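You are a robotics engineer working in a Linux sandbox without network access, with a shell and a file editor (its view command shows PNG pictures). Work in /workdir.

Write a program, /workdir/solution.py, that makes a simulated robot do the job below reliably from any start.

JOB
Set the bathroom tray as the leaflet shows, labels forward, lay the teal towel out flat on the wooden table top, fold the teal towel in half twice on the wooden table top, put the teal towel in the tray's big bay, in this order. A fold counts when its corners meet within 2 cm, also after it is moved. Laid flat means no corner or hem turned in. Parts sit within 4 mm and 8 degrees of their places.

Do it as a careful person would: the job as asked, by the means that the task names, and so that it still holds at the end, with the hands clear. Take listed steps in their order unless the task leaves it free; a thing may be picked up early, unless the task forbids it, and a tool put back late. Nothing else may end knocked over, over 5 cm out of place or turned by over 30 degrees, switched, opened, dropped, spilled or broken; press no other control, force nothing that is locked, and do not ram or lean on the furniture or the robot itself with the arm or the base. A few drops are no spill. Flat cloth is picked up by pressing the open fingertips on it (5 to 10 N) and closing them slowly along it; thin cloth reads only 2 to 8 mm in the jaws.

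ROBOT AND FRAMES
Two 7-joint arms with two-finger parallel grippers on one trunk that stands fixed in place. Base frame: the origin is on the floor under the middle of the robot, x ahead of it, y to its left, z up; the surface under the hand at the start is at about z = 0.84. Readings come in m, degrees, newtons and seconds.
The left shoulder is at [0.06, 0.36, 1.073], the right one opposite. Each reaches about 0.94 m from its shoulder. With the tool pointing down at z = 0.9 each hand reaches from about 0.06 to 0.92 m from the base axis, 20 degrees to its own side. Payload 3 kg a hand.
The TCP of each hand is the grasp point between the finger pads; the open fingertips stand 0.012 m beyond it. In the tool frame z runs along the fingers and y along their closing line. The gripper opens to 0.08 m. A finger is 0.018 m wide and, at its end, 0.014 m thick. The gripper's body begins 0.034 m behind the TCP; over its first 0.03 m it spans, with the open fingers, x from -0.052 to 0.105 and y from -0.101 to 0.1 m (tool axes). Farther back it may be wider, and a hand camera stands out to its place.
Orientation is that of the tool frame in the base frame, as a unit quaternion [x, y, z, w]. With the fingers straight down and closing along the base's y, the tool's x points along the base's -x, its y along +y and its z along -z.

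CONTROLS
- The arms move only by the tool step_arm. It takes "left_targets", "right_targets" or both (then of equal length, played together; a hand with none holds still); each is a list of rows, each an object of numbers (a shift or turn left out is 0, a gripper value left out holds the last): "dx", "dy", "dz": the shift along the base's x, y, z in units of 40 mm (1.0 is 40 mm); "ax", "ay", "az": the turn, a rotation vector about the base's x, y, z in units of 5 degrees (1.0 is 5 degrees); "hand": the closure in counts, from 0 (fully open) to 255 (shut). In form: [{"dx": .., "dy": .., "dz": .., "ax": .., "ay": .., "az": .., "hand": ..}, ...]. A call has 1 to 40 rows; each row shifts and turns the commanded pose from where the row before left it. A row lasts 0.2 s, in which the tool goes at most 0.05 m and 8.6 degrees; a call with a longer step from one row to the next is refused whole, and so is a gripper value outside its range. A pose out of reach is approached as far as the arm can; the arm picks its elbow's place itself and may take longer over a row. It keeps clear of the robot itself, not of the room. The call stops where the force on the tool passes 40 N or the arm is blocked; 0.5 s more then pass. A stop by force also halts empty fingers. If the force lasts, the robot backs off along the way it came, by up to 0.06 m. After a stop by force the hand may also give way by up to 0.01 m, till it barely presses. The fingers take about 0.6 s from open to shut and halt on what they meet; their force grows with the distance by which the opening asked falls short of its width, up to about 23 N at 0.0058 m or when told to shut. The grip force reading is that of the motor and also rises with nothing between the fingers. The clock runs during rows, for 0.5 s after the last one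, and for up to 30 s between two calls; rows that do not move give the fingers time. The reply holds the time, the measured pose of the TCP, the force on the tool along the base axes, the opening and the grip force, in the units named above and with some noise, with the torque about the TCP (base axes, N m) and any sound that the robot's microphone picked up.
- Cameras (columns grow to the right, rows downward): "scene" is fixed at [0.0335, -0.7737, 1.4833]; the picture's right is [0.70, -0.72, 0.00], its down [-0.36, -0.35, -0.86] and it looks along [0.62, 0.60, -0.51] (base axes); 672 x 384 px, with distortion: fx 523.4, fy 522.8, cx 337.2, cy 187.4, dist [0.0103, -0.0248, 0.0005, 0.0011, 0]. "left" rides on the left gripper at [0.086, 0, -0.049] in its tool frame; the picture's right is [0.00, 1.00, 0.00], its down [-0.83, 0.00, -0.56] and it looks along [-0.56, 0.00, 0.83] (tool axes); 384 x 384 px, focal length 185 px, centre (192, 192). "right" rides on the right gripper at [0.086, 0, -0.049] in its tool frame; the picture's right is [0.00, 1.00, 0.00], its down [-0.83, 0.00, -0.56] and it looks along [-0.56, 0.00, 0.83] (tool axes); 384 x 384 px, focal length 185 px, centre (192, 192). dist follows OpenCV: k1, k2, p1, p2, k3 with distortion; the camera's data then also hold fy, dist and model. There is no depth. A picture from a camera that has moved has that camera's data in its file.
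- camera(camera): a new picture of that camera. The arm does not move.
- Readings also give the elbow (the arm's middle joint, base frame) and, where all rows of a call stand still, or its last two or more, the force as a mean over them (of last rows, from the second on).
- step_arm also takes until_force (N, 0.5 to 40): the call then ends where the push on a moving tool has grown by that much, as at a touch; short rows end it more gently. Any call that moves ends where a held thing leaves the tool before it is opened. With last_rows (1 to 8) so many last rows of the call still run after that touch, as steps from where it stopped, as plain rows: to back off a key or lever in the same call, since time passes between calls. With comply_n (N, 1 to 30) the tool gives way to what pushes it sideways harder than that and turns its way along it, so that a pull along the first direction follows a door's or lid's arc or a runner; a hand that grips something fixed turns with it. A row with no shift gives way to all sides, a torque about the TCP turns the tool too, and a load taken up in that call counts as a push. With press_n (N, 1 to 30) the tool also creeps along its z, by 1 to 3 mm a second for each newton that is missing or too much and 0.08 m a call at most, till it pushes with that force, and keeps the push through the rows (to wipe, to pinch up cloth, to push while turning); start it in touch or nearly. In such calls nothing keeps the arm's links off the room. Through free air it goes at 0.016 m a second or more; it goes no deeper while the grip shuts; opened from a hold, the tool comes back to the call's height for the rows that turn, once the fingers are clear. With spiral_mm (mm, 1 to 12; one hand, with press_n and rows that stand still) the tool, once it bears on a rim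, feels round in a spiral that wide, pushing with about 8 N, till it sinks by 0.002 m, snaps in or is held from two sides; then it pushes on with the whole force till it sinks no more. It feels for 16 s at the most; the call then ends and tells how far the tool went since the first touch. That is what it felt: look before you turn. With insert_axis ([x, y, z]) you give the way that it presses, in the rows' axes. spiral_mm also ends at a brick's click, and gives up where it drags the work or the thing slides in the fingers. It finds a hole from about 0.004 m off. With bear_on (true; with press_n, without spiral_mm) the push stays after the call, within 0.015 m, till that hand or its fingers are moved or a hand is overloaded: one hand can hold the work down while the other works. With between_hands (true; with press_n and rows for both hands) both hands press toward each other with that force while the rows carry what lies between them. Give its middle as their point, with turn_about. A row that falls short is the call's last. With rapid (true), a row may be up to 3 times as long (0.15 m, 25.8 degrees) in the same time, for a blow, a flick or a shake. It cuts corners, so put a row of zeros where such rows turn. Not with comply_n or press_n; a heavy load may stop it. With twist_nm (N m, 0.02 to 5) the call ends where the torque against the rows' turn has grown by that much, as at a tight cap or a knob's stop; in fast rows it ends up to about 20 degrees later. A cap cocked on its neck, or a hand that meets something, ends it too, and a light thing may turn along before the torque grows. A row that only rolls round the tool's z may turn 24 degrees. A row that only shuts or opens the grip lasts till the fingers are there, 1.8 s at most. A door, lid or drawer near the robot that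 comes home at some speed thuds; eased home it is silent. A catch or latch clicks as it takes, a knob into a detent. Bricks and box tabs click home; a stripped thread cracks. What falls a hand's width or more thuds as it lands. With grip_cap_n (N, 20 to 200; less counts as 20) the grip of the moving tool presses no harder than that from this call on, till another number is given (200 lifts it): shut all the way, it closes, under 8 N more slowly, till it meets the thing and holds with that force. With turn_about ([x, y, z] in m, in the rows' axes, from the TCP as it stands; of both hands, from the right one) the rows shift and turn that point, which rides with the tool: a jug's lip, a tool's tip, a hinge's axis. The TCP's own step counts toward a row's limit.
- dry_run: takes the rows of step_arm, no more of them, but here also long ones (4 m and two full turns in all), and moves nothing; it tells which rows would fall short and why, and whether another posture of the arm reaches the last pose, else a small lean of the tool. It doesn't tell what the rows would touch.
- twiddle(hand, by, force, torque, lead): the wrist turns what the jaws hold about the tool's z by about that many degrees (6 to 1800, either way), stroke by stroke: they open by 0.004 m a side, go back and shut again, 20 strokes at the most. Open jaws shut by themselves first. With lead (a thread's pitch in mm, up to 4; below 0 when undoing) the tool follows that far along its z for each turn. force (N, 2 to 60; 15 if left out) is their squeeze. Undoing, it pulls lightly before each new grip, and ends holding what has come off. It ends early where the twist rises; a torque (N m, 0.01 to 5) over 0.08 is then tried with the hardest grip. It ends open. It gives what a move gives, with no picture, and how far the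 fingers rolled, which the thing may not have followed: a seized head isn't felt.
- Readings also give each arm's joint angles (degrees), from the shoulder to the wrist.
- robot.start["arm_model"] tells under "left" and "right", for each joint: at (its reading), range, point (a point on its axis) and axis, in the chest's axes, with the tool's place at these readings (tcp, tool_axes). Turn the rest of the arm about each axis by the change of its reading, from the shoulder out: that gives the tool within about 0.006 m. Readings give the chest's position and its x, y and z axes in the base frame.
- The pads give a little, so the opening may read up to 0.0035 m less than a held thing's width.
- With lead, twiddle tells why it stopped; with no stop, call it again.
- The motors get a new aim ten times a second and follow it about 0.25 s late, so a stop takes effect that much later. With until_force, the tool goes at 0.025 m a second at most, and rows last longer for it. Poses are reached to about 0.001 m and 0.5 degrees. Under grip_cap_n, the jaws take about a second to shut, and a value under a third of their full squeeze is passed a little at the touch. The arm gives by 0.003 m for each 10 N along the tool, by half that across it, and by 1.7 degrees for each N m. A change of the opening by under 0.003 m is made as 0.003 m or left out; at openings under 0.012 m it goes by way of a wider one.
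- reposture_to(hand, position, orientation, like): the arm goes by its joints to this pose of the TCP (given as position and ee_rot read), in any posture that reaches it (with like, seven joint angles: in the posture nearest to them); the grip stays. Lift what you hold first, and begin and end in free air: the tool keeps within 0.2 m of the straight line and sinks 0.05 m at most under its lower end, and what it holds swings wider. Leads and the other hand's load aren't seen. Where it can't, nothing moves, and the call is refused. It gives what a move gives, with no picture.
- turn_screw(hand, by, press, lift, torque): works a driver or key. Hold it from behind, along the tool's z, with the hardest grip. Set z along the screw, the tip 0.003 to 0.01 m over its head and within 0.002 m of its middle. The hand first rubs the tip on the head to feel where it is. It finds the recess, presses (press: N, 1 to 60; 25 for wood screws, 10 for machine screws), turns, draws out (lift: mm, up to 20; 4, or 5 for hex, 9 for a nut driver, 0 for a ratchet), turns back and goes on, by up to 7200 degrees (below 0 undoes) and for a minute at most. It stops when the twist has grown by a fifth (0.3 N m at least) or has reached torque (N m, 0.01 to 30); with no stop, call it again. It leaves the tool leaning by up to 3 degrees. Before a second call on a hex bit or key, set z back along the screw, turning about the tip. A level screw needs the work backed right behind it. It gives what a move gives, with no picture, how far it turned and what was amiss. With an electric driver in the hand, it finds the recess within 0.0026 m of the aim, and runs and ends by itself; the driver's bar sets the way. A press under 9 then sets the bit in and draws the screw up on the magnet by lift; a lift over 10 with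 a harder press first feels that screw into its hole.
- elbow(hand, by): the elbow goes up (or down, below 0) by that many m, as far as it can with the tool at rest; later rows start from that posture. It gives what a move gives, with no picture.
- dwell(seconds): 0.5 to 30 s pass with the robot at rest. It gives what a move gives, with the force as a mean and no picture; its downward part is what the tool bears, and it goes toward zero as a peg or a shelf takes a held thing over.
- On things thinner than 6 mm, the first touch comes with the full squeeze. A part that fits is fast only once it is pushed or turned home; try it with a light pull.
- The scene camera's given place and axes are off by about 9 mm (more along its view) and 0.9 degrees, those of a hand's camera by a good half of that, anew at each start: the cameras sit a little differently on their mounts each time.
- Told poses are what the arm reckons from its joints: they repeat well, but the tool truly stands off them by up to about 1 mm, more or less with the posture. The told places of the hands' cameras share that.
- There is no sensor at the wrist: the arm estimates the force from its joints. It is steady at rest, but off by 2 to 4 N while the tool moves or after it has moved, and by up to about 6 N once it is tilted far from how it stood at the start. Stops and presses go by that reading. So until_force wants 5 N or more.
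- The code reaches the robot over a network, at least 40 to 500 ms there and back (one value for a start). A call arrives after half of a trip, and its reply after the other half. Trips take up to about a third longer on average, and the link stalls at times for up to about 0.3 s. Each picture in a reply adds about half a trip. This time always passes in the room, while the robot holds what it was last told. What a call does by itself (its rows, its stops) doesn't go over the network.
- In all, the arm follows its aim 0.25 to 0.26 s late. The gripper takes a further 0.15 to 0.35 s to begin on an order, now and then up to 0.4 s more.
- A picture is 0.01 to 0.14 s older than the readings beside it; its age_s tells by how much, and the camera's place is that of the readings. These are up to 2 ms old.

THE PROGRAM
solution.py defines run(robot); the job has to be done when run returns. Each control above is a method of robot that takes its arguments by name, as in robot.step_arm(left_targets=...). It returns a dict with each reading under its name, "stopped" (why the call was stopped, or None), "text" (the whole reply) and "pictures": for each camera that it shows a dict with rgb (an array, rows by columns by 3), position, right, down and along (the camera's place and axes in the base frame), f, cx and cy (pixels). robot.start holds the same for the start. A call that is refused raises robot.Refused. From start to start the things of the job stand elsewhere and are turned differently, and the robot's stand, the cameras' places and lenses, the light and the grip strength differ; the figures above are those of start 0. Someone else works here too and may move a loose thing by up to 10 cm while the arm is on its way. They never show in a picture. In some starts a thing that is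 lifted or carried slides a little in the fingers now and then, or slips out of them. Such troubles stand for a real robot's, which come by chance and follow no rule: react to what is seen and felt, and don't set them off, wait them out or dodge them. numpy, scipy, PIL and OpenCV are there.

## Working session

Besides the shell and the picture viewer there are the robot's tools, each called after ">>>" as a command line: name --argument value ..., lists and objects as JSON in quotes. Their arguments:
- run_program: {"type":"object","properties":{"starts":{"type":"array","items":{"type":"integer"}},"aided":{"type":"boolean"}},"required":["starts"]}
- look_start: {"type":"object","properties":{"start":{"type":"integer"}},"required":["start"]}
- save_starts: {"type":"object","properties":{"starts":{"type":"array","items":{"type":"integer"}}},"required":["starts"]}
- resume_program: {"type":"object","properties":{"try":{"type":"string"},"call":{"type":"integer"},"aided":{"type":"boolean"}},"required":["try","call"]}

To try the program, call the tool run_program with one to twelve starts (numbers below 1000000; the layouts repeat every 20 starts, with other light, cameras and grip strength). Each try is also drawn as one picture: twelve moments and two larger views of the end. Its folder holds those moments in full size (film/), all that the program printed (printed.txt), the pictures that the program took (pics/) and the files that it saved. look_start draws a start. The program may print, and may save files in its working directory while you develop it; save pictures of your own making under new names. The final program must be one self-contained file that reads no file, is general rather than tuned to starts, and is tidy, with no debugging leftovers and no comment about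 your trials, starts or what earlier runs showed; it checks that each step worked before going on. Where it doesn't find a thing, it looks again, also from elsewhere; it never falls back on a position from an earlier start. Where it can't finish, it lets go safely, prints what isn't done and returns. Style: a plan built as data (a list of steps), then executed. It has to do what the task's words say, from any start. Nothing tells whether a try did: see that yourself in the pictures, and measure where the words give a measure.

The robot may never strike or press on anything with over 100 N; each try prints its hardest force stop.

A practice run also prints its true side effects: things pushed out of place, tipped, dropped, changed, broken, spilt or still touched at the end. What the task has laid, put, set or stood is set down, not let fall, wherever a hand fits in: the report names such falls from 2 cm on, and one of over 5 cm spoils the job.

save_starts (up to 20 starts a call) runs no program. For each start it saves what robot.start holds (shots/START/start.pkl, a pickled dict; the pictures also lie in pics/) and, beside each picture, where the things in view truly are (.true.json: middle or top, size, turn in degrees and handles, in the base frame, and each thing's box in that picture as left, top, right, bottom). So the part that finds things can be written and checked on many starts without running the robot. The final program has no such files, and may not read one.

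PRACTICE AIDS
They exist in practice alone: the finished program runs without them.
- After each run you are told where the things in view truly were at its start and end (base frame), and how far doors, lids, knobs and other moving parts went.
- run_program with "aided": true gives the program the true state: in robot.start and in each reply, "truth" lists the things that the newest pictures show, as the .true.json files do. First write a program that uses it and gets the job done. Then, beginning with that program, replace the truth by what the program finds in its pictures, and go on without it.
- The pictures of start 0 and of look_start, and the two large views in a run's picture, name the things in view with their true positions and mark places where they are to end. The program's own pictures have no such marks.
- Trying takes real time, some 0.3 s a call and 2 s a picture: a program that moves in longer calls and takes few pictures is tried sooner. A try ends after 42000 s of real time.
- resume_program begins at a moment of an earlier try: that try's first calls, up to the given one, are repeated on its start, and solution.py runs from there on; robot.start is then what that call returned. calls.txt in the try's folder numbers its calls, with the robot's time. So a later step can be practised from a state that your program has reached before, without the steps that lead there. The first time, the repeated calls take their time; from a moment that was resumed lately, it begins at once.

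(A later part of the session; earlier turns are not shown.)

>>> run_program --starts '[2024,2025,2026,2027,2028,2029,2030,2031,2032,2033,2034,2035]' --aided false

```text
start 2024: the program ran to its end; ended at 483 s after 246 calls; force stops 0; side effects: none; picture: runs/081_start2024/film.png
truly, at the start (base frame, m): shampoo refill middle [0.59, -0.095, 0.894], turned -60.0 degrees; shower gel refill middle [0.561, -0.161, 0.888], turned -128.0 degrees; body lotion refill middle [0.59, -0.038, 0.894], turned -70.0 degrees; tooth mug middle [0.5, 0.01, 0.887], turned -90.0 degrees; china soap dish middle [0.505, -0.082, 0.856], turned -10.0 degrees; lemon soap middle [0.439, -0.19, 0.85], turned -150.0 degrees; mug cover middle [0.412, -0.024, 0.854], turned -82.0 degrees; teal towel middle [0.511, -0.387, 0.86], its own corners [[0.591, -0.298, 0.843], [0.517, -0.372, 0.843], [0.339, -0.352, 0.843], [0.519, -0.549, 0.843]], 35% lying open; wooden table top top [0.745, -0.4, 0.84], turned -90.0 degrees; tray's big bay top [0.505, -0.036, 0.846], turned -90.0 degrees; stud press lever middle [0.856, -0.04, 1.162], turned to -0.0 degrees (shut 0.0, open 38.0); wooden bathroom tray middle [0.505, 0.01, 0.855], turned -90.0 degrees; face towel middle [0.77, 0.28, 1.039], its own corners [[0.902, 0.214, 1.037], [0.901, 0.219, 1.042], [0.64, 0.22, 1.043], [0.641, 0.216, 1.037]], 52% lying open; laundry scale pan middle [0.77, 0.28, 1.035], slid to 0.0003 (shut 0.0, open 0.03); yellow t-shirt middle [0.468, 0.307, 0.89], its own corners (two of the hem, then the upper outer ends) [[0.46, 0.387, 0.858], [0.471, 0.316, 0.857], [0.37, 0.258, 0.857], [0.544, 0.362, 0.857]], the middle of its top edge [0.444, 0.22, 0.864], 20% lying open; press stud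 middle [0.78, -0.025, 0.842], turned 90.0 degrees
truly, at the end (base frame, m): shampoo refill middle [0.615, 0.109, 0.894], turned -91.0 degrees; shower gel refill middle [0.574, 0.109, 0.894], turned -91.0 degrees; body lotion refill middle [0.531, 0.108, 0.894], turned -90.0 degrees; tooth mug middle [0.478, 0.109, 0.887], turned -45.0 degrees; china soap dish middle [0.4, 0.109, 0.872], turned 91.0 degrees; lemon soap middle [0.401, 0.108, 0.883], turned -90.0 degrees; mug cover middle [0.478, 0.11, 0.923], turned -82.0 degrees; teal towel middle [0.506, -0.034, 0.857], its own corners [[0.617, 0.019, 0.854], [0.605, 0.025, 0.849], [0.61, 0.023, 0.867], [0.615, 0.022, 0.859]], 26% lying open; wooden table top top [0.745, -0.4, 0.84], turned -90.0 degrees; tray's big bay top [0.505, -0.036, 0.846], turned -90.0 degrees; small cream tub middle [0.472, 0.501, 0.902], turned -90.0 degrees; yellow t-shirt middle [0.468, 0.307, 0.89], its own corners (two of the hem, then the upper outer ends) [[0.46, 0.387, 0.858], [0.471, 0.316, 0.857], [0.37, 0.258, 0.857], [0.544, 0.362, 0.857]], the middle of its top edge [0.444, 0.22, 0.864], 20% lying open; small blue tub middle [0.459, 0.311, 0.894], turned -90.0 degrees
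truly, parts that move: stud press lever turns from 0 (shut) to 38 (open) degrees: -0 at the start, -0 to -0 on the way, -0 at the end; laundry scale pan slides from 0 (shut) to 30 (open) mm: 0.3 at the start, 0.3 to 0.3 on the way, 0.3 at the end; stud press ram slides from 0 (shut) to 46 (open) mm: -0 at the start, -0 to -0 on the way, -0 at the end; spray bottle trigger turns from 0 (shut) to 20 (open) degrees: -0 at the start, -0 to -0 on the way, -0 at the end; bag sealer arm turns from 0 (shut) to 24 (open) degrees: -0 at the start, -0 to -0 on the way, -0 at the end
done: find the tray and its parts
done: set the orange bottle
done: set the green bottle
done: set the pink bottle
done: set the soap dish
done: set the soap
done: set the mug
done: set the mug cover
done: check the tray
done: lay the towel flat
done: fold the towel once
done: fold the towel again
done: put the towel in the bay
the job is done

start 2025: the program ran to its end; ended at 524 s after 244 calls; force stops 0; side effects: none; picture: runs/081_start2025/film.png
truly, at the start (base frame, m): shampoo refill middle [0.59, -0.045, 0.894], turned -60.0 degrees; shower gel refill middle [0.505, -0.112, 0.888], turned 104.0 degrees; body lotion refill middle [0.59, 0.012, 0.894], turned -70.0 degrees; tooth mug middle [0.541, 0.08, 0.887], turned -167.0 degrees; china soap dish middle [0.505, -0.032, 0.856], turned -10.0 degrees; lemon soap middle [0.417, 0.045, 0.856], turned -102.0 degrees; mug cover middle [0.415, -0.04, 0.854], turned -90.0 degrees; teal towel middle [0.511, -0.337, 0.86], its own corners [[0.591, -0.248, 0.843], [0.517, -0.322, 0.843], [0.339, -0.302, 0.843], [0.519, -0.499, 0.843]], 35% lying open; wooden table top top [0.745, -0.35, 0.84], turned -90.0 degrees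; tray's big bay top [0.505, 0.014, 0.846], turned -90.0 degrees; stud press lever middle [0.856, 0.01, 1.162], turned to -0.0 degrees (shut 0.0, open 38.0); face towel middle [0.77, 0.33, 1.039], its own corners [[0.902, 0.263, 1.037], [0.901, 0.268, 1.042], [0.64, 0.27, 1.043], [0.641, 0.266, 1.037]], 52% lying open; laundry scale pan middle [0.77, 0.33, 1.035], slid to 0.0003 (shut 0.0, open 0.03); stud press ram middle [0.905, 0.01, 0.986], slid to -0.0 (shut 0.0, open 0.046); laundry scale middle [0.766, 0.33, 0.915], turned -90.0 degrees; wooden bathroom tray middle [0.505, 0.06, 0.855], turned -90.0 degrees
truly, at the end (base frame, m): shampoo refill middle [0.614, 0.16, 0.894], turned -89.0 degrees; shower gel refill middle [0.572, 0.161, 0.894], turned -90.0 degrees; body lotion refill middle [0.529, 0.159, 0.894], turned -92.0 degrees; tooth mug middle [0.477, 0.158, 0.887], turned -121.0 degrees; china soap dish middle [0.401, 0.16, 0.872], turned 90.0 degrees; lemon soap middle [0.401, 0.158, 0.883], turned -90.0 degrees; mug cover middle [0.476, 0.159, 0.923], turned -90.0 degrees; teal towel middle [0.502, 0.015, 0.857], its own corners [[0.605, 0.073, 0.854], [0.604, 0.071, 0.849], [0.601, 0.073, 0.866], [0.616, 0.073, 0.859]], 26% lying open; wooden table top top [0.745, -0.35, 0.84], turned -90.0 degrees; tray's big bay top [0.505, 0.015, 0.846], turned -90.0 degrees; yellow t-shirt middle [0.468, 0.357, 0.89], its own corners (two of the hem, then the upper outer ends) [[0.46, 0.437, 0.858], [0.471, 0.365, 0.857], [0.37, 0.308, 0.857], [0.544, 0.412, 0.857]], the middle of its top edge [0.444, 0.269, 0.864], 20% lying open; small blue tub middle [0.459, 0.361, 0.894], turned -90.0 degrees
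truly, parts that move: stud press lever turns from 0 (shut) to 38 (open) degrees: -0 at the start, -0 to -0 on the way, -0 at the end; laundry scale pan slides from 0 (shut) to 30 (open) mm: 0.3 at the start, 0.2 to 0.3 on the way, 0.2 at the end; stud press ram slides from 0 (shut) to 46 (open) mm: -0 at the start, -0 to -0 on the way, -0 at the end; spray bottle trigger turns from 0 (shut) to 20 (open) degrees: -0 at the start, -0 to -0 on the way, -0 at the end; bag sealer arm turns from 0 (shut) to 24 (open) degrees: -0 at the start, -0 to -0 on the way, -0 at the end
done: find the tray and its parts
done: set the orange bottle
done: set the green bottle
done: set the pink bottle
done: set the soap dish
done: set the soap
done: set the mug
done: set the mug cover
done: check the tray
done: lay the towel flat
done: fold the towel once
done: fold the towel again
done: put the towel in the bay
the job is done

start 2026: the program ran to its end; ended at 475 s after 256 calls; force stops 0; side effects: none; picture: runs/081_start2026/film.png
truly, at the start (base frame, m): shampoo refill middle [0.59, -0.045, 0.894], turned -60.0 degrees; shower gel refill middle [0.564, 0.034, 0.894], turned -147.0 degrees; body lotion refill middle [0.518, -0.113, 0.888], turned 24.0 degrees; tooth mug middle [0.458, 0.045, 0.887], turned 81.0 degrees; china soap dish middle [0.505, -0.032, 0.856], turned -10.0 degrees; lemon soap middle [0.418, -0.149, 0.85], turned 125.0 degrees; mug cover middle [0.415, -0.04, 0.854], turned -90.0 degrees; teal towel middle [0.511, -0.337, 0.86], its own corners [[0.591, -0.248, 0.843], [0.517, -0.322, 0.843], [0.339, -0.302, 0.843], [0.519, -0.499, 0.843]], 35% lying open; wooden table top top [0.745, -0.35, 0.84], turned -90.0 degrees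; tray's big bay top [0.505, 0.014, 0.846], turned -90.0 degrees; stud press lever middle [0.856, 0.01, 1.162], turned to -0.0 degrees (shut 0.0, open 38.0); wooden bathroom tray middle [0.505, 0.06, 0.855], turned -90.0 degrees; stud press ram middle [0.905, 0.01, 0.986], slid to -0.0 (shut 0.0, open 0.046); film sleeve middle [0.65, -0.65, 0.84], its own corners [[0.71, -0.73, 0.84], [0.71, -0.57, 0.84], [0.59, -0.57, 0.84], [0.59, -0.73, 0.84]], 100% lying open; face towel middle [0.77, 0.33, 1.039], its own corners [[0.902, 0.263, 1.037], [0.901, 0.268, 1.042], [0.64, 0.27, 1.043], [0.641, 0.266, 1.037]], 52% lying open; laundry scale pan middle [0.77, 0.33, 1.035], slid to 0.0003 (shut 0.0, open 0.03)
truly, at the end (base frame, m): shower gel refill middle [0.573, 0.157, 0.894], turned -91.0 degrees; body lotion refill middle [0.532, 0.158, 0.894], turned -91.0 degrees; tooth mug middle [0.476, 0.157, 0.887], turned 126.0 degrees; china soap dish middle [0.401, 0.159, 0.872], turned 90.0 degrees; lemon soap middle [0.401, 0.157, 0.883], turned 90.0 degrees; mug cover middle [0.476, 0.157, 0.923], turned -45.0 degrees; teal towel middle [0.497, 0.014, 0.858], its own corners [[0.604, 0.072, 0.854], [0.595, 0.076, 0.849], [0.601, 0.074, 0.865], [0.598, 0.08, 0.858]], 26% lying open; wooden table top top [0.745, -0.35, 0.84], turned -90.0 degrees; tray's big bay top [0.505, 0.014, 0.846], turned -90.0 degrees; small cream tub middle [0.472, 0.551, 0.902], turned -90.0 degrees; yellow t-shirt middle [0.468, 0.357, 0.89], its own corners (two of the hem, then the upper outer ends) [[0.46, 0.437, 0.858], [0.471, 0.365, 0.857], [0.37, 0.308, 0.857], [0.544, 0.412, 0.857]], the middle of its top edge [0.444, 0.269, 0.864], 20% lying open; small blue tub middle [0.459, 0.361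, 0.894], turned -90.0 degrees
truly, parts that move: stud press lever turns from 0 (shut) to 38 (open) degrees: -0 at the start, -0 to -0 on the way, -0 at the end; stud press ram slides from 0 (shut) to 46 (open) mm: -0 at the start, -0 to -0 on the way, -0 at the end; laundry scale pan slides from 0 (shut) to 30 (open) mm: 0.3 at the start, 0.3 to 0.3 on the way, 0.3 at the end; spray bottle trigger turns from 0 (shut) to 20 (open) degrees: -0 at the start, -0 to -0 on the way, -0 at the end
done: find the tray and its parts
done: set the orange bottle
done: set the green bottle
done: set the pink bottle
done: set the soap dish
done: set the soap
done: set the mug
done: set the mug cover
done: check the tray
done: lay the towel flat
done: fold the towel once
done: fold the towel again
done: put the towel in the bay
the job is done

start 2027: the program ran to its end; ended at 444 s after 243 calls; force stops 0; side effects: none; picture: runs/081_start2027/film.png
truly, at the start (base frame, m): shampoo refill middle [0.629, -0.134, 0.894], turned -60.0 degrees; shower gel refill middle [0.645, -0.051, 0.894], turned 66.0 degrees; body lotion refill middle [0.516, -0.208, 0.888], turned -154.0 degrees; tooth mug middle [0.55, -0.04, 0.887], turned -90.0 degrees; china soap dish middle [0.555, -0.132, 0.856], turned -10.0 degrees; lemon soap middle [0.467, -0.055, 0.856], turned -102.0 degrees; mug cover middle [0.465, -0.14, 0.854], turned -90.0 degrees; teal towel middle [0.561, -0.437, 0.86], its own corners [[0.641, -0.348, 0.843], [0.567, -0.422, 0.843], [0.389, -0.402, 0.843], [0.569, -0.599, 0.843]], 35% lying open; wooden table top top [0.795, -0.45, 0.84], turned -90.0 degrees; tray's big bay top [0.555, -0.086, 0.846], turned -90.0 degrees; wooden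 bathroom tray middle [0.555, -0.04, 0.855], turned -90.0 degrees; yellow t-shirt middle [0.518, 0.257, 0.89], its own corners (two of the hem, then the upper outer ends) [[0.51, 0.337, 0.858], [0.521, 0.266, 0.857], [0.42, 0.208, 0.857], [0.594, 0.312, 0.857]], the middle of its top edge [0.494, 0.17, 0.864], 20% lying open; small blue tub middle [0.509, 0.261, 0.894], turned -90.0 degrees; face towel middle [0.82, 0.23, 1.039], its own corners [[0.952, 0.164, 1.037], [0.951, 0.169, 1.042], [0.69, 0.17, 1.043], [0.691, 0.166, 1.037]], 52% lying open; laundry scale pan middle [0.82, 0.23, 1.035], slid to 0.0003 (shut 0.0, open 0.03); stud press lever middle [0.906, -0.09, 1.162], turned to -0.0 degrees (shut 0.0, open 38.0)
truly, at the end (base frame, m): shampoo refill middle [0.665, 0.057, 0.894], turned -90.0 degrees; shower gel refill middle [0.623, 0.058, 0.894], turned -90.0 degrees; body lotion refill middle [0.581, 0.059, 0.894], turned -90.0 degrees; tooth mug middle [0.527, 0.059, 0.887], turned -120.0 degrees; china soap dish middle [0.452, 0.058, 0.872], turned 90.0 degrees; lemon soap middle [0.451, 0.059, 0.883], turned -90.0 degrees; mug cover middle [0.527, 0.059, 0.923], turned -89.0 degrees; teal towel middle [0.558, -0.082, 0.858], its own corners [[0.668, -0.03, 0.854], [0.665, -0.027, 0.849], [0.666, -0.036, 0.866], [0.665, -0.022, 0.861]], 25% lying open; wooden table top top [0.795, -0.45, 0.84], turned -90.0 degrees; tray's big bay top [0.555, -0.086, 0.846], turned -90.0 degrees; small cream tub middle [0.522, 0.451, 0.902], turned -90.0 degrees; yellow t-shirt middle [0.518, 0.257, 0.89], its own corners (two of the hem, then the upper outer ends) [[0.51, 0.337, 0.858], [0.521, 0.266, 0.857], [0.42, 0.208, 0.857], [0.594, 0.312, 0.857]], the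 middle of its top edge [0.494, 0.17, 0.864], 20% lying open; small blue tub middle [0.509, 0.261, 0.894], turned -90.0 degrees
truly, parts that move: laundry scale pan slides from 0 (shut) to 30 (open) mm: 0.3 at the start, 0.3 to 0.3 on the way, 0.3 at the end; stud press lever turns from 0 (shut) to 38 (open) degrees: -0 at the start, -0 to -0 on the way, -0 at the end; stud press ram slides from 0 (shut) to 46 (open) mm: -0 at the start, -0 to -0 on the way, -0 at the end; spray bottle trigger turns from 0 (shut) to 20 (open) degrees: -0 at the start, -0 to -0 on the way, -0 at the end
done: find the tray and its parts
done: set the orange bottle
done: set the green bottle
done: set the pink bottle
done: set the soap dish
done: set the soap
done: set the mug
done: set the mug cover
done: check the tray
done: lay the towel flat
done: fold the towel once
done: fold the towel again
done: put the towel in the bay
the job is done

start 2028: the program ran to its end; ended at 553 s after 316 calls; force stops 0; side effects: none; picture: runs/081_start2028/film.png
truly, at the start (base frame, m): shampoo refill middle [0.54, -0.045, 0.894], turned -60.0 degrees; shower gel refill middle [0.514, 0.067, 0.894], turned 22.0 degrees; body lotion refill middle [0.54, 0.012, 0.894], turned -70.0 degrees; tooth mug middle [0.45, 0.06, 0.887], turned -90.0 degrees; china soap dish middle [0.455, -0.032, 0.856], turned -10.0 degrees; lemon soap middle [0.367, 0.045, 0.856], turned -102.0 degrees; mug cover middle [0.365, -0.04, 0.854], turned -90.0 degrees; teal towel middle [0.461, -0.337, 0.86], its own corners [[0.541, -0.248, 0.843], [0.467, -0.322, 0.843], [0.289, -0.302, 0.843], [0.469, -0.499, 0.843]], 35% lying open; wooden table top top [0.695, -0.35, 0.84],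 turned -90.0 degrees; tray's big bay top [0.455, 0.014, 0.846], turned -90.0 degrees; wooden bathroom tray middle [0.455, 0.06, 0.855], turned -90.0 degrees; yellow t-shirt middle [0.418, 0.357, 0.89], its own corners (two of the hem, then the upper outer ends) [[0.41, 0.437, 0.858], [0.421, 0.365, 0.857], [0.32, 0.308, 0.857], [0.494, 0.412, 0.857]], the middle of its top edge [0.394, 0.269, 0.864], 20% lying open
truly, at the end (base frame, m): shampoo refill middle [0.566, 0.157, 0.894], turned -92.0 degrees; shower gel refill middle [0.524, 0.157, 0.894], turned -91.0 degrees; body lotion refill middle [0.482, 0.157, 0.894], turned -94.0 degrees; tooth mug middle [0.426, 0.157, 0.887], turned -45.0 degrees; china soap dish middle [0.352, 0.157, 0.872], turned 90.0 degrees; lemon soap middle [0.35, 0.157, 0.883], turned -90.0 degrees; mug cover middle [0.426, 0.157, 0.923], turned -91.0 degrees; teal towel middle [0.463, 0.014, 0.858], its own corners [[0.569, 0.07, 0.854], [0.566, 0.072, 0.849], [0.56, 0.071, 0.867], [0.579, 0.07, 0.858]], 27% lying open; wooden table top top [0.695, -0.35, 0.84], turned -90.0 degrees; tray's big bay top [0.455, 0.014, 0.846], turned -90.0 degrees; yellow t-shirt middle [0.418, 0.357, 0.89], its own corners (two of the hem, then the upper outer ends) [[0.41, 0.437, 0.858], [0.421, 0.365, 0.857], [0.32, 0.308, 0.857], [0.494, 0.412, 0.857]], the middle of its top edge [0.394, 0.269, 0.864], 20% lying open; small blue tub middle [0.409, 0.361, 0.894], turned -90.0 degrees; face towel middle [0.72, 0.33, 1.039], its own corners [[0.852, 0.263, 1.037], [0.851, 0.268, 1.042], [0.59, 0.27, 1.043], [0.591, 0.266, 1.037]], 52% lying open; laundry scale pan middle [0.72, 0.33, 1.035], slid to 0.0003 (shut 0.0, open 0.03)
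truly, parts that move: stud press lever turns from 0 (shut) to 38 (open) degrees: -0 at the start, -0 to -0 on the way, -0 at the end; laundry scale pan slides from 0 (shut) to 30 (open) mm: 0.3 at the start, 0.3 to 0.3 on the way, 0.3 at the end; stud press ram slides from 0 (shut) to 46 (open) mm: -0 at the start, -0 to -0 on the way, -0 at the end; spray bottle trigger turns from 0 (shut) to 20 (open) degrees: -0 at the start, -0 to -0 on the way, -0 at the end
done: find the tray and its parts
done: set the orange bottle
done: set the green bottle
done: set the pink bottle
done: set the soap dish
setback: set the soap: stopped in row 4 (right hand): the held thing left the tool; the commanded pose is now the measured one
done: set the soap
done: set the mug
done: set the mug cover
done: check the tray
done: lay the towel flat
done: fold the towel once
done: fold the towel again
done: put the towel in the bay
the job is done

start 2029: the program ran to its end; ended at 461 s after 258 calls; force stops 0; side effects: none; picture: runs/081_start2029/film.png
truly, at the start (base frame, m): shampoo refill middle [0.64, -0.005, 0.894], turned 19.0 degrees; shower gel refill middle [0.596, 0.069, 0.894], turned -143.0 degrees; body lotion refill middle [0.632, -0.109, 0.888], turned -169.0 degrees; tooth mug middle [0.497, 0.069, 0.887], turned -76.0 degrees; china soap dish middle [0.555, -0.032, 0.856], turned -10.0 degrees; lemon soap middle [0.444, -0.14, 0.85], turned -18.0 degrees; mug cover middle [0.465, -0.04, 0.854], turned -90.0 degrees; teal towel middle [0.561, -0.337, 0.86], its own corners [[0.641, -0.248, 0.843], [0.567, -0.322, 0.843], [0.389, -0.302, 0.843], [0.569, -0.499, 0.843]], 35% lying open; wooden table top top [0.795, -0.35, 0.84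], turned -90.0 degrees; tray's big bay top [0.555, 0.014, 0.846], turned -90.0 degrees; wooden bathroom tray middle [0.555, 0.06, 0.855], turned -90.0 degrees; stud press lever middle [0.906, 0.01, 1.162], turned to -0.0 degrees (shut 0.0, open 38.0); press stud middle [0.83, -0.01, 0.842], turned 90.0 degrees; press stud middle [0.83, -0.08, 0.842], turned 90.0 degrees; face towel middle [0.82, 0.33, 1.039], its own corners [[0.952, 0.264, 1.037], [0.951, 0.269, 1.042], [0.69, 0.27, 1.043], [0.691, 0.266, 1.037]], 52% lying open; laundry scale pan middle [0.82, 0.33, 1.035], slid to 0.0003 (shut 0.0, open 0.03)
truly, at the end (base frame, m): shampoo refill middle [0.664, 0.16, 0.894], turned -89.0 degrees; shower gel refill middle [0.623, 0.159, 0.894], turned -91.0 degrees; body lotion refill middle [0.58, 0.159, 0.894], turned -92.0 degrees; tooth mug middle [0.527, 0.158, 0.887], turned -31.0 degrees; china soap dish middle [0.451, 0.159, 0.872], turned 90.0 degrees; lemon soap middle [0.45, 0.159, 0.883], turned 90.0 degrees; mug cover middle [0.527, 0.158, 0.923], turned -90.0 degrees; teal towel middle [0.552, 0.008, 0.857], its own corners [[0.654, 0.075, 0.854], [0.648, 0.075, 0.849], [0.648, 0.075, 0.866], [0.661, 0.073, 0.859]], 26% lying open; wooden table top top [0.795, -0.35, 0.84], turned -90.0 degrees; tray's big bay top [0.555, 0.014, 0.846], turned -90.0 degrees; small cream tub middle [0.522, 0.551, 0.902], turned -90.0 degrees; yellow t-shirt middle [0.518, 0.357, 0.89], its own corners (two of the hem, then the upper outer ends) [[0.51, 0.437, 0.858], [0.521, 0.366, 0.857], [0.42, 0.308, 0.857], [0.594, 0.412, 0.857]], the middle of its top edge [0.494, 0.27, 0.864], 20% lying open; small blue tub middle [0.509, 0.361, 0.894], turned -90.0 degrees
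truly, parts that move: stud press lever turns from 0 (shut) to 38 (open) degrees: -0 at the start, -0 to -0 on the way, -0 at the end; laundry scale pan slides from 0 (shut) to 30 (open) mm: 0.3 at the start, 0.3 to 0.3 on the way, 0.3 at the end; stud press ram slides from 0 (shut) to 46 (open) mm: -0 at the start, -0 to -0 on the way, -0 at the end; spray bottle trigger turns from 0 (shut) to 20 (open) degrees: -0 at the start, -0 to -0 on the way, -0 at the end; bag sealer arm turns from 0 (shut) to 24 (open) degrees: -0 at the start, -0 to -0 on the way, -0 at the end
done: find the tray and its parts
done: set the orange bottle
done: set the green bottle
done: set the pink bottle
done: set the soap dish
done: set the soap
done: set the mug
done: set the mug cover
done: check the tray
done: lay the towel flat
done: fold the towel once
done: fold the towel again
done: put the towel in the bay
the job is done

start 2030: the program ran to its end; ended at 520 s after 250 calls; force stops 0; side effects: none; picture: runs/081_start2030/film.png
truly, at the start (base frame, m): shampoo refill middle [0.49, -0.007, 0.888], turned 51.0 degrees; shower gel refill middle [0.591, 0.19, 0.894], turned -13.0 degrees; body lotion refill middle [0.583, 0.044, 0.894], turned 118.0 degrees; tooth mug middle [0.515, 0.175, 0.887], turned -179.0 degrees; china soap dish middle [0.505, 0.068, 0.856], turned -10.0 degrees; lemon soap middle [0.409, -0.043, 0.85], turned -155.0 degrees; mug cover middle [0.415, 0.06, 0.854], turned -90.0 degrees; teal towel middle [0.511, -0.237, 0.86], its own corners [[0.591, -0.148, 0.843], [0.517, -0.222, 0.843], [0.339, -0.202, 0.843], [0.519, -0.399, 0.843]], 35% lying open; wooden table top top [0.745, -0.25, 0.84], turned -90.0 degrees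; tray's big bay top [0.505, 0.114, 0.846], turned -90.0 degrees; stud press lever middle [0.856, 0.11, 1.162], turned to -0.0 degrees (shut 0.0, open 38.0); wooden bathroom tray middle [0.505, 0.16, 0.855], turned -90.0 degrees; press stud middle [0.78, 0.09, 0.842], turned 90.0 degrees; press stud middle [0.78, 0.125, 0.842], turned 90.0 degrees; press stud middle [0.78, 0.055, 0.842], turned 90.0 degrees; press stud middle [0.78, 0.02, 0.842], turned 90.0 degrees
truly, at the end (base frame, m): shampoo refill middle [0.615, 0.257, 0.894], turned -90.0 degrees; shower gel refill middle [0.574, 0.259, 0.894], turned -91.0 degrees; body lotion refill middle [0.53, 0.257, 0.894], turned -89.0 degrees; tooth mug middle [0.478, 0.258, 0.887], turned -134.0 degrees; china soap dish middle [0.401, 0.258, 0.872], turned 90.0 degrees; lemon soap middle [0.401, 0.258, 0.883], turned -91.0 degrees; mug cover middle [0.477, 0.258, 0.923], turned -45.0 degrees; teal towel middle [0.507, 0.11, 0.857], its own corners [[0.61, 0.169, 0.854], [0.605, 0.171, 0.849], [0.605, 0.175, 0.866], [0.619, 0.171, 0.859]], 27% lying open; wooden table top top [0.745, -0.25, 0.84], turned -90.0 degrees; tray's big bay top [0.505, 0.114, 0.846], turned -90.0 degrees; yellow t-shirt middle [0.468, 0.457, 0.89], its own corners (two of the hem, then the upper outer ends) [[0.46, 0.537, 0.858], [0.471, 0.465, 0.857], [0.37, 0.408, 0.857], [0.544, 0.512, 0.857]], the middle of its top edge [0.444, 0.369, 0.864], 20% lying open; small blue tub middle [0.459, 0.461, 0.894], turned -90.0 degrees; small cream tub middle [0.472, 0.651, 0.902], turned -90.0 degrees
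truly, parts that move: stud press lever turns from 0 (shut) to 38 (open) degrees: -0 at the start, -0 to -0 on the way, -0 at the end; laundry scale pan slides from 0 (shut) to 30 (open) mm: 0.3 at the start, 0.3 to 0.3 on the way, 0.3 at the end; stud press ram slides from 0 (shut) to 46 (open) mm: -0 at the start, -0 to -0 on the way, -0 at the end; bag sealer arm turns from 0 (shut) to 24 (open) degrees: -0 at the start, -0 to -0 on the way, -0 at the end
done: find the tray and its parts
done: set the orange bottle
done: set the green bottle
done: set the pink bottle
done: set the soap dish
done: set the soap
done: set the mug
done: set the mug cover
done: check the tray
done: lay the towel flat
done: fold the towel once
done: fold the towel again
done: put the towel in the bay
the job is done

start 2031: the program ran to its end; ended at 469 s after 240 calls; force stops 0; side effects: none; picture: runs/081_start2031/film.png
truly, at the start (base frame, m): shampoo refill middle [0.59, -0.095, 0.894], turned -60.0 degrees; shower gel refill middle [0.558, -0.161, 0.888], turned 135.0 degrees; body lotion refill middle [0.579, 0.028, 0.894], turned -69.0 degrees; tooth mug middle [0.491, 0.019, 0.887], turned 145.0 degrees; china soap dish middle [0.505, -0.082, 0.856], turned -10.0 degrees; lemon soap middle [0.414, -0.048, 0.856], turned -123.0 degrees; mug cover middle [0.401, -0.181, 0.848], turned -86.0 degrees; teal towel middle [0.511, -0.387, 0.86], its own corners [[0.591, -0.298, 0.843], [0.517, -0.372, 0.843], [0.339, -0.352, 0.843], [0.519, -0.549, 0.843]], 35% lying open; wooden table top top [0.745, -0.4, 0.84], turned -90.0 degrees; tray's big bay top [0.505, -0.036, 0.846], turned -90.0 degrees; wooden bathroom tray middle [0.505, 0.01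, 0.855], turned -90.0 degrees; yellow t-shirt middle [0.468, 0.307, 0.89], its own corners (two of the hem, then the upper outer ends) [[0.46, 0.387, 0.858], [0.471, 0.315, 0.857], [0.37, 0.258, 0.857], [0.544, 0.362, 0.857]], the middle of its top edge [0.444, 0.219, 0.864], 20% lying open; stud press lever middle [0.856, -0.04, 1.162], turned to -0.0 degrees (shut 0.0, open 38.0); press stud middle [0.78, -0.025, 0.842], turned 90.0 degrees; press stud middle [0.78, -0.06, 0.842], turned 90.0 degrees; small blue tub middle [0.459, 0.311, 0.894], turned -90.0 degrees
truly, at the end (base frame, m): shampoo refill middle [0.617, 0.109, 0.894], turned -89.0 degrees; shower gel refill middle [0.574, 0.109, 0.894], turned -91.0 degrees; body lotion refill middle [0.532, 0.109, 0.894], turned -91.0 degrees; tooth mug middle [0.479, 0.108, 0.887], turned -171.0 degrees; china soap dish middle [0.402, 0.109, 0.872], turned 90.0 degrees; lemon soap middle [0.403, 0.107, 0.883], turned -90.0 degrees; mug cover middle [0.479, 0.108, 0.923], turned -55.0 degrees; teal towel middle [0.513, -0.036, 0.858], its own corners [[0.619, 0.023, 0.852], [0.605, 0.027, 0.849], [0.617, 0.02, 0.867], [0.619, 0.024, 0.858]], 26% lying open; wooden table top top [0.745, -0.4, 0.84], turned -90.0 degrees; tray's big bay top [0.505, -0.036, 0.846], turned -90.0 degrees; yellow t-shirt middle [0.468, 0.307, 0.89], its own corners (two of the hem, then the upper outer ends) [[0.46, 0.387, 0.858], [0.471, 0.315, 0.857], [0.37, 0.258, 0.857], [0.544, 0.362, 0.857]], the middle of its top edge [0.444, 0.219, 0.864], 20% lying open; small blue tub middle [0.459, 0.311, 0.894], turned -90.0 degrees
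truly, parts that move: stud press lever turns from 0 (shut) to 38 (open) degrees: -0 at the start, -0 to -0 on the way, -0 at the end; laundry scale pan slides from 0 (shut) to 30 (open) mm: 0.3 at the start, 0.3 to 0.3 on the way, 0.3 at the end; stud press ram slides from 0 (shut) to 46 (open) mm: -0 at the start, -0 to -0 on the way, -0 at the end; bag sealer arm turns from 0 (shut) to 24 (open) degrees: -0 at the start, -0 to -0 on the way, -0 at the end
done: find the tray and its parts
done: set the orange bottle
done: set the green bottle
done: set the pink bottle
done: set the soap dish
done: set the soap
done: set the mug
done: set the mug cover
done: check the tray
done: lay the towel flat
done: fold the towel once
done: fold the towel again
done: put the towel in the bay
the job is done

start 2032: the program ran to its end; ended at 449 s after 245 calls; force stops 0; side effects: none; picture: runs/081_start2032/film.png
truly, at the start (base frame, m): shampoo refill middle [0.59, -0.095, 0.894], turned -60.0 degrees; shower gel refill middle [0.58, 0.033, 0.894], turned 156.0 degrees; body lotion refill middle [0.589, -0.164, 0.888], turned 144.0 degrees; tooth mug middle [0.5, 0.01, 0.887], turned -90.0 degrees; china soap dish middle [0.505, -0.082, 0.856], turned -10.0 degrees; lemon soap middle [0.417, -0.005, 0.856], turned -102.0 degrees; mug cover middle [0.415, -0.09, 0.854], turned -90.0 degrees; teal towel middle [0.511, -0.387, 0.86], its own corners [[0.591, -0.298, 0.843], [0.517, -0.372, 0.843], [0.339, -0.352, 0.843], [0.519, -0.549, 0.843]], 35% lying open; wooden table top top [0.745, -0.4, 0.84], turned -90.0 degrees; tray's big bay top [0.505, -0.036, 0.846], turned -90.0 degrees; wooden bathroom tray middle [0.505, 0.01, 0.855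], turned -90.0 degrees; stud press lever middle [0.856, -0.04, 1.162], turned to -0.0 degrees (shut 0.0, open 38.0); face towel middle [0.77, 0.28, 1.039], its own corners [[0.902, 0.213, 1.037], [0.901, 0.218, 1.042], [0.64, 0.22, 1.043], [0.641, 0.216, 1.037]], 52% lying open; laundry scale pan middle [0.77, 0.28, 1.035], slid to 0.0003 (shut 0.0, open 0.03); yellow t-shirt middle [0.468, 0.307, 0.89], its own corners (two of the hem, then the upper outer ends) [[0.46, 0.387, 0.858], [0.471, 0.315, 0.857], [0.37, 0.258, 0.857], [0.544, 0.362, 0.857]], the middle of its top edge [0.444, 0.219, 0.864], 20% lying open; press stud middle [0.78, -0.025, 0.842], turned 90.0 degrees
truly, at the end (base frame, m): shampoo refill middle [0.615, 0.107, 0.894], turned -90.0 degrees; shower gel refill middle [0.572, 0.107, 0.894], turned -89.0 degrees; body lotion refill middle [0.53, 0.107, 0.894], turned -92.0 degrees; tooth mug middle [0.476, 0.107, 0.887], turned -45.0 degrees; china soap dish middle [0.401, 0.109, 0.872], turned 90.0 degrees; lemon soap middle [0.401, 0.108, 0.883], turned -90.0 degrees; mug cover middle [0.476, 0.107, 0.923], turned -90.0 degrees; teal towel middle [0.498, -0.035, 0.858], its own corners [[0.603, 0.03, 0.852], [0.59, 0.031, 0.849], [0.599, 0.027, 0.867], [0.605, 0.032, 0.858]], 26% lying open; wooden table top top [0.745, -0.4, 0.84], turned -90.0 degrees; tray's big bay top [0.505, -0.036, 0.846], turned -90.0 degrees; yellow t-shirt middle [0.468, 0.307, 0.89], its own corners (two of the hem, then the upper outer ends) [[0.46, 0.387, 0.858], [0.471, 0.315, 0.857], [0.37, 0.258, 0.857], [0.544, 0.362, 0.857]], the middle of its top edge [0.444, 0.219, 0.864], 20% lying open; small blue tub middle [0.459, 0.311, 0.894], turned -90.0 degrees
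truly, parts that move: stud press lever turns from 0 (shut) to 38 (open) degrees: -0 at the start, -0 to -0 on the way, -0 at the end; laundry scale pan slides from 0 (shut) to 30 (open) mm: 0.3 at the start, 0.3 to 0.3 on the way, 0.3 at the end; stud press ram slides from 0 (shut) to 46 (open) mm: -0 at the start, -0 to -0 on the way, -0 at the end; bag sealer arm turns from 0 (shut) to 24 (open) degrees: -0 at the start, -0 to -0 on the way, -0 at the end
done: find the tray and its parts
done: set the orange bottle
done: set the green bottle
done: set the pink bottle
done: set the soap dish
done: set the soap
done: set the mug
done: set the mug cover
done: check the tray
done: lay the towel flat
done: fold the towel once
done: fold the towel again
done: put the towel in the bay
the job is done

start 2033: the program ran to its end; ended at 520 s after 303 calls; force stops 0; side effects: none; picture: runs/081_start2033/film.png
truly, at the start (base frame, m): shampoo refill middle [0.556, -0.111, 0.888], turned -138.0 degrees; shower gel refill middle [0.59, 0.07, 0.894], turned -125.0 degrees; body lotion refill middle [0.59, 0.012, 0.894], turned -70.0 degrees; tooth mug middle [0.484, 0.075, 0.887], turned -172.0 degrees; china soap dish middle [0.47, -0.036, 0.856], turned 173.0 degrees; lemon soap middle [0.399, 0.001, 0.856], turned -88.0 degrees; mug cover middle [0.392, -0.146, 0.848], turned 15.0 degrees; teal towel middle [0.511, -0.337, 0.86], its own corners [[0.591, -0.248, 0.843], [0.517, -0.322, 0.843], [0.339, -0.302, 0.843], [0.519, -0.499, 0.843]], 35% lying open; wooden table top top [0.745, -0.35, 0.84], turned -90.0 degrees; tray's big bay top [0.505, 0.014, 0.846], turned -90.0 degrees; small cream tub middle [0.472, 0.551, 0.902],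 turned -90.0 degrees; yellow t-shirt middle [0.468, 0.357, 0.89], its own corners (two of the hem, then the upper outer ends) [[0.46, 0.437, 0.858], [0.471, 0.366, 0.857], [0.37, 0.308, 0.857], [0.544, 0.412, 0.857]], the middle of its top edge [0.444, 0.27, 0.864], 20% lying open; small blue tub middle [0.459, 0.361, 0.894], turned -90.0 degrees; face towel middle [0.77, 0.33, 1.039], its own corners [[0.902, 0.264, 1.037], [0.901, 0.269, 1.042], [0.64, 0.27, 1.043], [0.641, 0.266, 1.037]], 52% lying open; laundry scale pan middle [0.77, 0.33, 1.035], slid to 0.0003 (shut 0.0, open 0.03); laundry scale middle [0.766, 0.33, 0.915], turned -90.0 degrees
truly, at the end (base frame, m): shampoo refill middle [0.615, 0.158, 0.894], turned -92.0 degrees; shower gel refill middle [0.574, 0.157, 0.894], turned -91.0 degrees; body lotion refill middle [0.532, 0.158, 0.894], turned -90.0 degrees; tooth mug middle [0.476, 0.159, 0.887], turned -128.0 degrees; china soap dish middle [0.402, 0.159, 0.872], turned -90.0 degrees; lemon soap middle [0.403, 0.158, 0.883], turned -90.0 degrees; mug cover middle [0.477, 0.16, 0.923], turned 31.0 degrees; teal towel middle [0.505, 0.012, 0.858], its own corners [[0.609, 0.071, 0.854], [0.606, 0.066, 0.849], [0.606, 0.072, 0.866], [0.612, 0.072, 0.86]], 26% lying open; wooden table top top [0.745, -0.35, 0.84], turned -90.0 degrees; tray's big bay top [0.505, 0.014, 0.846], turned -90.0 degrees; yellow t-shirt middle [0.468, 0.357, 0.89], its own corners (two of the hem, then the upper outer ends) [[0.46, 0.437, 0.858], [0.471, 0.366, 0.857], [0.37, 0.308, 0.857], [0.544, 0.412, 0.857]], the middle of its top edge [0.444, 0.27, 0.864], 20% lying open
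truly, parts that move: laundry scale pan slides from 0 (shut) to 30 (open) mm: 0.3 at the start, 0.3 to 0.3 on the way, 0.3 at the end; stud press lever turns from 0 (shut) to 38 (open) degrees: -0 at the start, -0 to -0 on the way, -0 at the end; stud press ram slides from 0 (shut) to 46 (open) mm: -0 at the start, -0 to -0 on the way, -0 at the end; spray bottle trigger turns from 0 (shut) to 20 (open) degrees: -0 at the start, -0 to -0 on the way, -0 at the end; bag sealer arm turns from 0 (shut) to 24 (open) degrees: -0 at the start, -0 to -0 on the way, -0 at the end
done: find the tray and its parts
setback: set the orange bottle: stopped in row 4 (left hand): the held thing left the tool; the commanded pose is now the measured one
done: set the orange bottle
done: set the green bottle
done: set the pink bottle
done: set the soap dish
done: set the soap
done: set the mug
done: set the mug cover
done: check the tray
done: lay the towel flat
done: fold the towel once
done: fold the towel again
done: put the towel in the bay
the job is done

start 2034: the program ran to its end; ended at 439 s after 238 calls; force stops 0; side effects: none; picture: runs/081_start2034/film.png
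truly, at the start (base frame, m): shampoo refill middle [0.45, -0.059, 0.888], turned 149.0 degrees; shower gel refill middle [0.54, 0.145, 0.894], turned -111.0 degrees; body lotion refill middle [0.54, 0.062, 0.894], turned -70.0 degrees; tooth mug middle [0.45, 0.11, 0.887], turned -90.0 degrees; china soap dish middle [0.455, 0.018, 0.856], turned -10.0 degrees; lemon soap middle [0.356, 0.013, 0.856], turned 164.0 degrees; mug cover middle [0.36, -0.082, 0.848], turned -153.0 degrees; teal towel middle [0.461, -0.287, 0.86], its own corners [[0.541, -0.198, 0.843], [0.467, -0.272, 0.843], [0.289, -0.252, 0.843], [0.469, -0.449, 0.843]], 35% lying open; wooden table top top [0.695, -0.3, 0.84], turned -90.0 degrees; tray's big bay top [0.455, 0.064, 0.846], turned -90.0 degrees; stud press lever middle [0.806, 0.06, 1.162], turned to -0.0 degrees (shut 0.0, open 38.0); stud press ram middle [0.855, 0.06, 0.986], slid to -0.0 (shut 0.0, open 0.046); press stud middle [0.73, 0.005, 0.842], turned 90.0 degrees; press stud middle [0.73, 0.04, 0.842], turned 90.0 degrees; press stud middle [0.73, -0.03, 0.842], turned 90.0 degrees; press stud middle [0.73, 0.075, 0.842], turned 90.0 degrees
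truly, at the end (base frame, m): shampoo refill middle [0.565, 0.209, 0.894], turned -92.0 degrees; shower gel refill middle [0.522, 0.209, 0.894], turned -91.0 degrees; body lotion refill middle [0.48, 0.207, 0.894], turned -92.0 degrees; tooth mug middle [0.427, 0.208, 0.887], turned -45.0 degrees; china soap dish middle [0.351, 0.208, 0.872], turned 90.0 degrees; lemon soap middle [0.351, 0.208, 0.883], turned 90.0 degrees; mug cover middle [0.427, 0.209, 0.923], turned -122.0 degrees; teal towel middle [0.454, 0.061, 0.858], its own corners [[0.552, 0.137, 0.855], [0.551, 0.137, 0.849], [0.549, 0.125, 0.866], [0.552, 0.133, 0.86]], 26% lying open; wooden table top top [0.695, -0.3, 0.84], turned -90.0 degrees; tray's big bay top [0.455, 0.064, 0.846], turned -90.0 degrees; yellow t-shirt middle [0.418, 0.407, 0.89], its own corners (two of the hem, then the upper outer ends) [[0.41, 0.487, 0.858], [0.421, 0.415, 0.857], [0.32, 0.358, 0.857], [0.494, 0.462, 0.857]], the middle of its top edge [0.394, 0.319, 0.864], 20% lying open; small cream tub middle [0.422, 0.601, 0.902], turned -90.0 degrees; small blue tub middle [0.409, 0.411, 0.894], turned -90.0 degrees; face towel middle [0.72, 0.38, 1.039], its own corners [[0.852, 0.313, 1.037], [0.851, 0.318, 1.042], [0.59, 0.32, 1.043], [0.591, 0.316, 1.037]], 52% lying open; laundry scale pan middle [0.72, 0.38, 1.035], slid to 0.0003 (shut 0.0, open 0.03); film sleeve middle [0.6, -0.6, 0.84], its own corners [[0.66, -0.68, 0.84], [0.66, -0.52, 0.84], [0.54, -0.52, 0.84], [0.54, -0.68, 0.84]], 100% lying open
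truly, parts that move: stud press lever turns from 0 (shut) to 38 (open) degrees: -0 at the start, -0 to -0 on the way, -0 at the end; stud press ram slides from 0 (shut) to 46 (open) mm: -0 at the start, -0 to -0 on the way, -0 at the end; laundry scale pan slides from 0 (shut) to 30 (open) mm: 0.3 at the start, 0.3 to 0.3 on the way, 0.3 at the end; spray bottle trigger turns from 0 (shut) to 20 (open) degrees: -0 at the start, -0 to -0 on the way, -0 at the end
done: find the tray and its parts
done: set the orange bottle
done: set the green bottle
done: set the pink bottle
done: set the soap dish
done: set the soap
done: set the mug
done: set the mug cover
done: check the tray
done: lay the towel flat
done: fold the towel once
done: fold the towel again
done: put the towel in the bay
the job is done

start 2035: the program ran to its end; ended at 438 s after 241 calls; force stops 0; side effects: none; picture: runs/081_start2035/film.png
truly, at the start (base frame, m): shampoo refill middle [0.59, -0.045, 0.894], turned -60.0 degrees; shower gel refill middle [0.568, 0.093, 0.894], turned -89.0 degrees; body lotion refill middle [0.59, 0.012, 0.894], turned -70.0 degrees; tooth mug middle [0.5, 0.06, 0.887], turned -90.0 degrees; china soap dish middle [0.505, -0.032, 0.856], turned -10.0 degrees; lemon soap middle [0.417, 0.045, 0.856], turned -102.0 degrees; mug cover middle [0.415, -0.04, 0.854], turned -90.0 degrees; teal towel middle [0.511, -0.337, 0.86], its own corners [[0.591, -0.248, 0.843], [0.517, -0.322, 0.843], [0.339, -0.302, 0.843], [0.519, -0.499, 0.843]], 35% lying open; wooden table top top [0.745, -0.35, 0.84], turned -90.0 degrees; tray's big bay top [0.505, 0.014, 0.846], turned -90.0 degrees; wooden bathroom tray middle [0.505, 0.06,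 0.855], turned -90.0 degrees; yellow t-shirt middle [0.468, 0.357, 0.89], its own corners (two of the hem, then the upper outer ends) [[0.46, 0.437, 0.858], [0.471, 0.366, 0.857], [0.37, 0.308, 0.857], [0.544, 0.412, 0.857]], the middle of its top edge [0.444, 0.27, 0.864], 20% lying open; small blue tub middle [0.459, 0.361, 0.894], turned -90.0 degrees
truly, at the end (base frame, m): shampoo refill middle [0.616, 0.158, 0.894], turned -91.0 degrees; shower gel refill middle [0.574, 0.159, 0.894], turned -91.0 degrees; body lotion refill middle [0.532, 0.16, 0.894], turned -91.0 degrees; tooth mug middle [0.478, 0.158, 0.887], turned -45.0 degrees; china soap dish middle [0.401, 0.159, 0.872], turned 90.0 degrees; lemon soap middle [0.403, 0.16, 0.883], turned -90.0 degrees; mug cover middle [0.477, 0.159, 0.923], turned -44.0 degrees; teal towel middle [0.516, 0.012, 0.857], its own corners [[0.618, 0.079, 0.854], [0.616, 0.069, 0.849], [0.613, 0.078, 0.865], [0.621, 0.075, 0.859]], 27% lying open; wooden table top top [0.745, -0.35, 0.84], turned -90.0 degrees; tray's big bay top [0.505, 0.015, 0.846], turned -90.0 degrees; small cream tub middle [0.472, 0.551, 0.902], turned -90.0 degrees; yellow t-shirt middle [0.468, 0.357, 0.89], its own corners (two of the hem, then the upper outer ends) [[0.46, 0.437, 0.858], [0.471, 0.366, 0.857], [0.37, 0.308, 0.857], [0.544, 0.412, 0.857]], the middle of its top edge [0.444, 0.27, 0.864], 20% lying open; small blue tub middle [0.459, 0.361, 0.894], turned -90.0 degrees
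truly, parts that move: stud press lever turns from 0 (shut) to 38 (open) degrees: -0 at the start, -0 to -0 on the way, -0 at the end; laundry scale pan slides from 0 (shut) to 30 (open) mm: 0.3 at the start, 0.3 to 0.3 on the way, 0.3 at the end; stud press ram slides from 0 (shut) to 46 (open) mm: -0 at the start, -0 to -0 on the way, -0 at the end; spray bottle trigger turns from 0 (shut) to 20 (open) degrees: -0 at the start, -0 to -0 on the way, -0 at the end
done: find the tray and its parts
done: set the orange bottle
done: set the green bottle
done: set the pink bottle
done: set the soap dish
done: set the soap
done: set the mug
done: set the mug cover
done: check the tray
done: lay the towel flat
done: fold the towel once
done: fold the towel again
done: put the towel in the bay
the job is done
```

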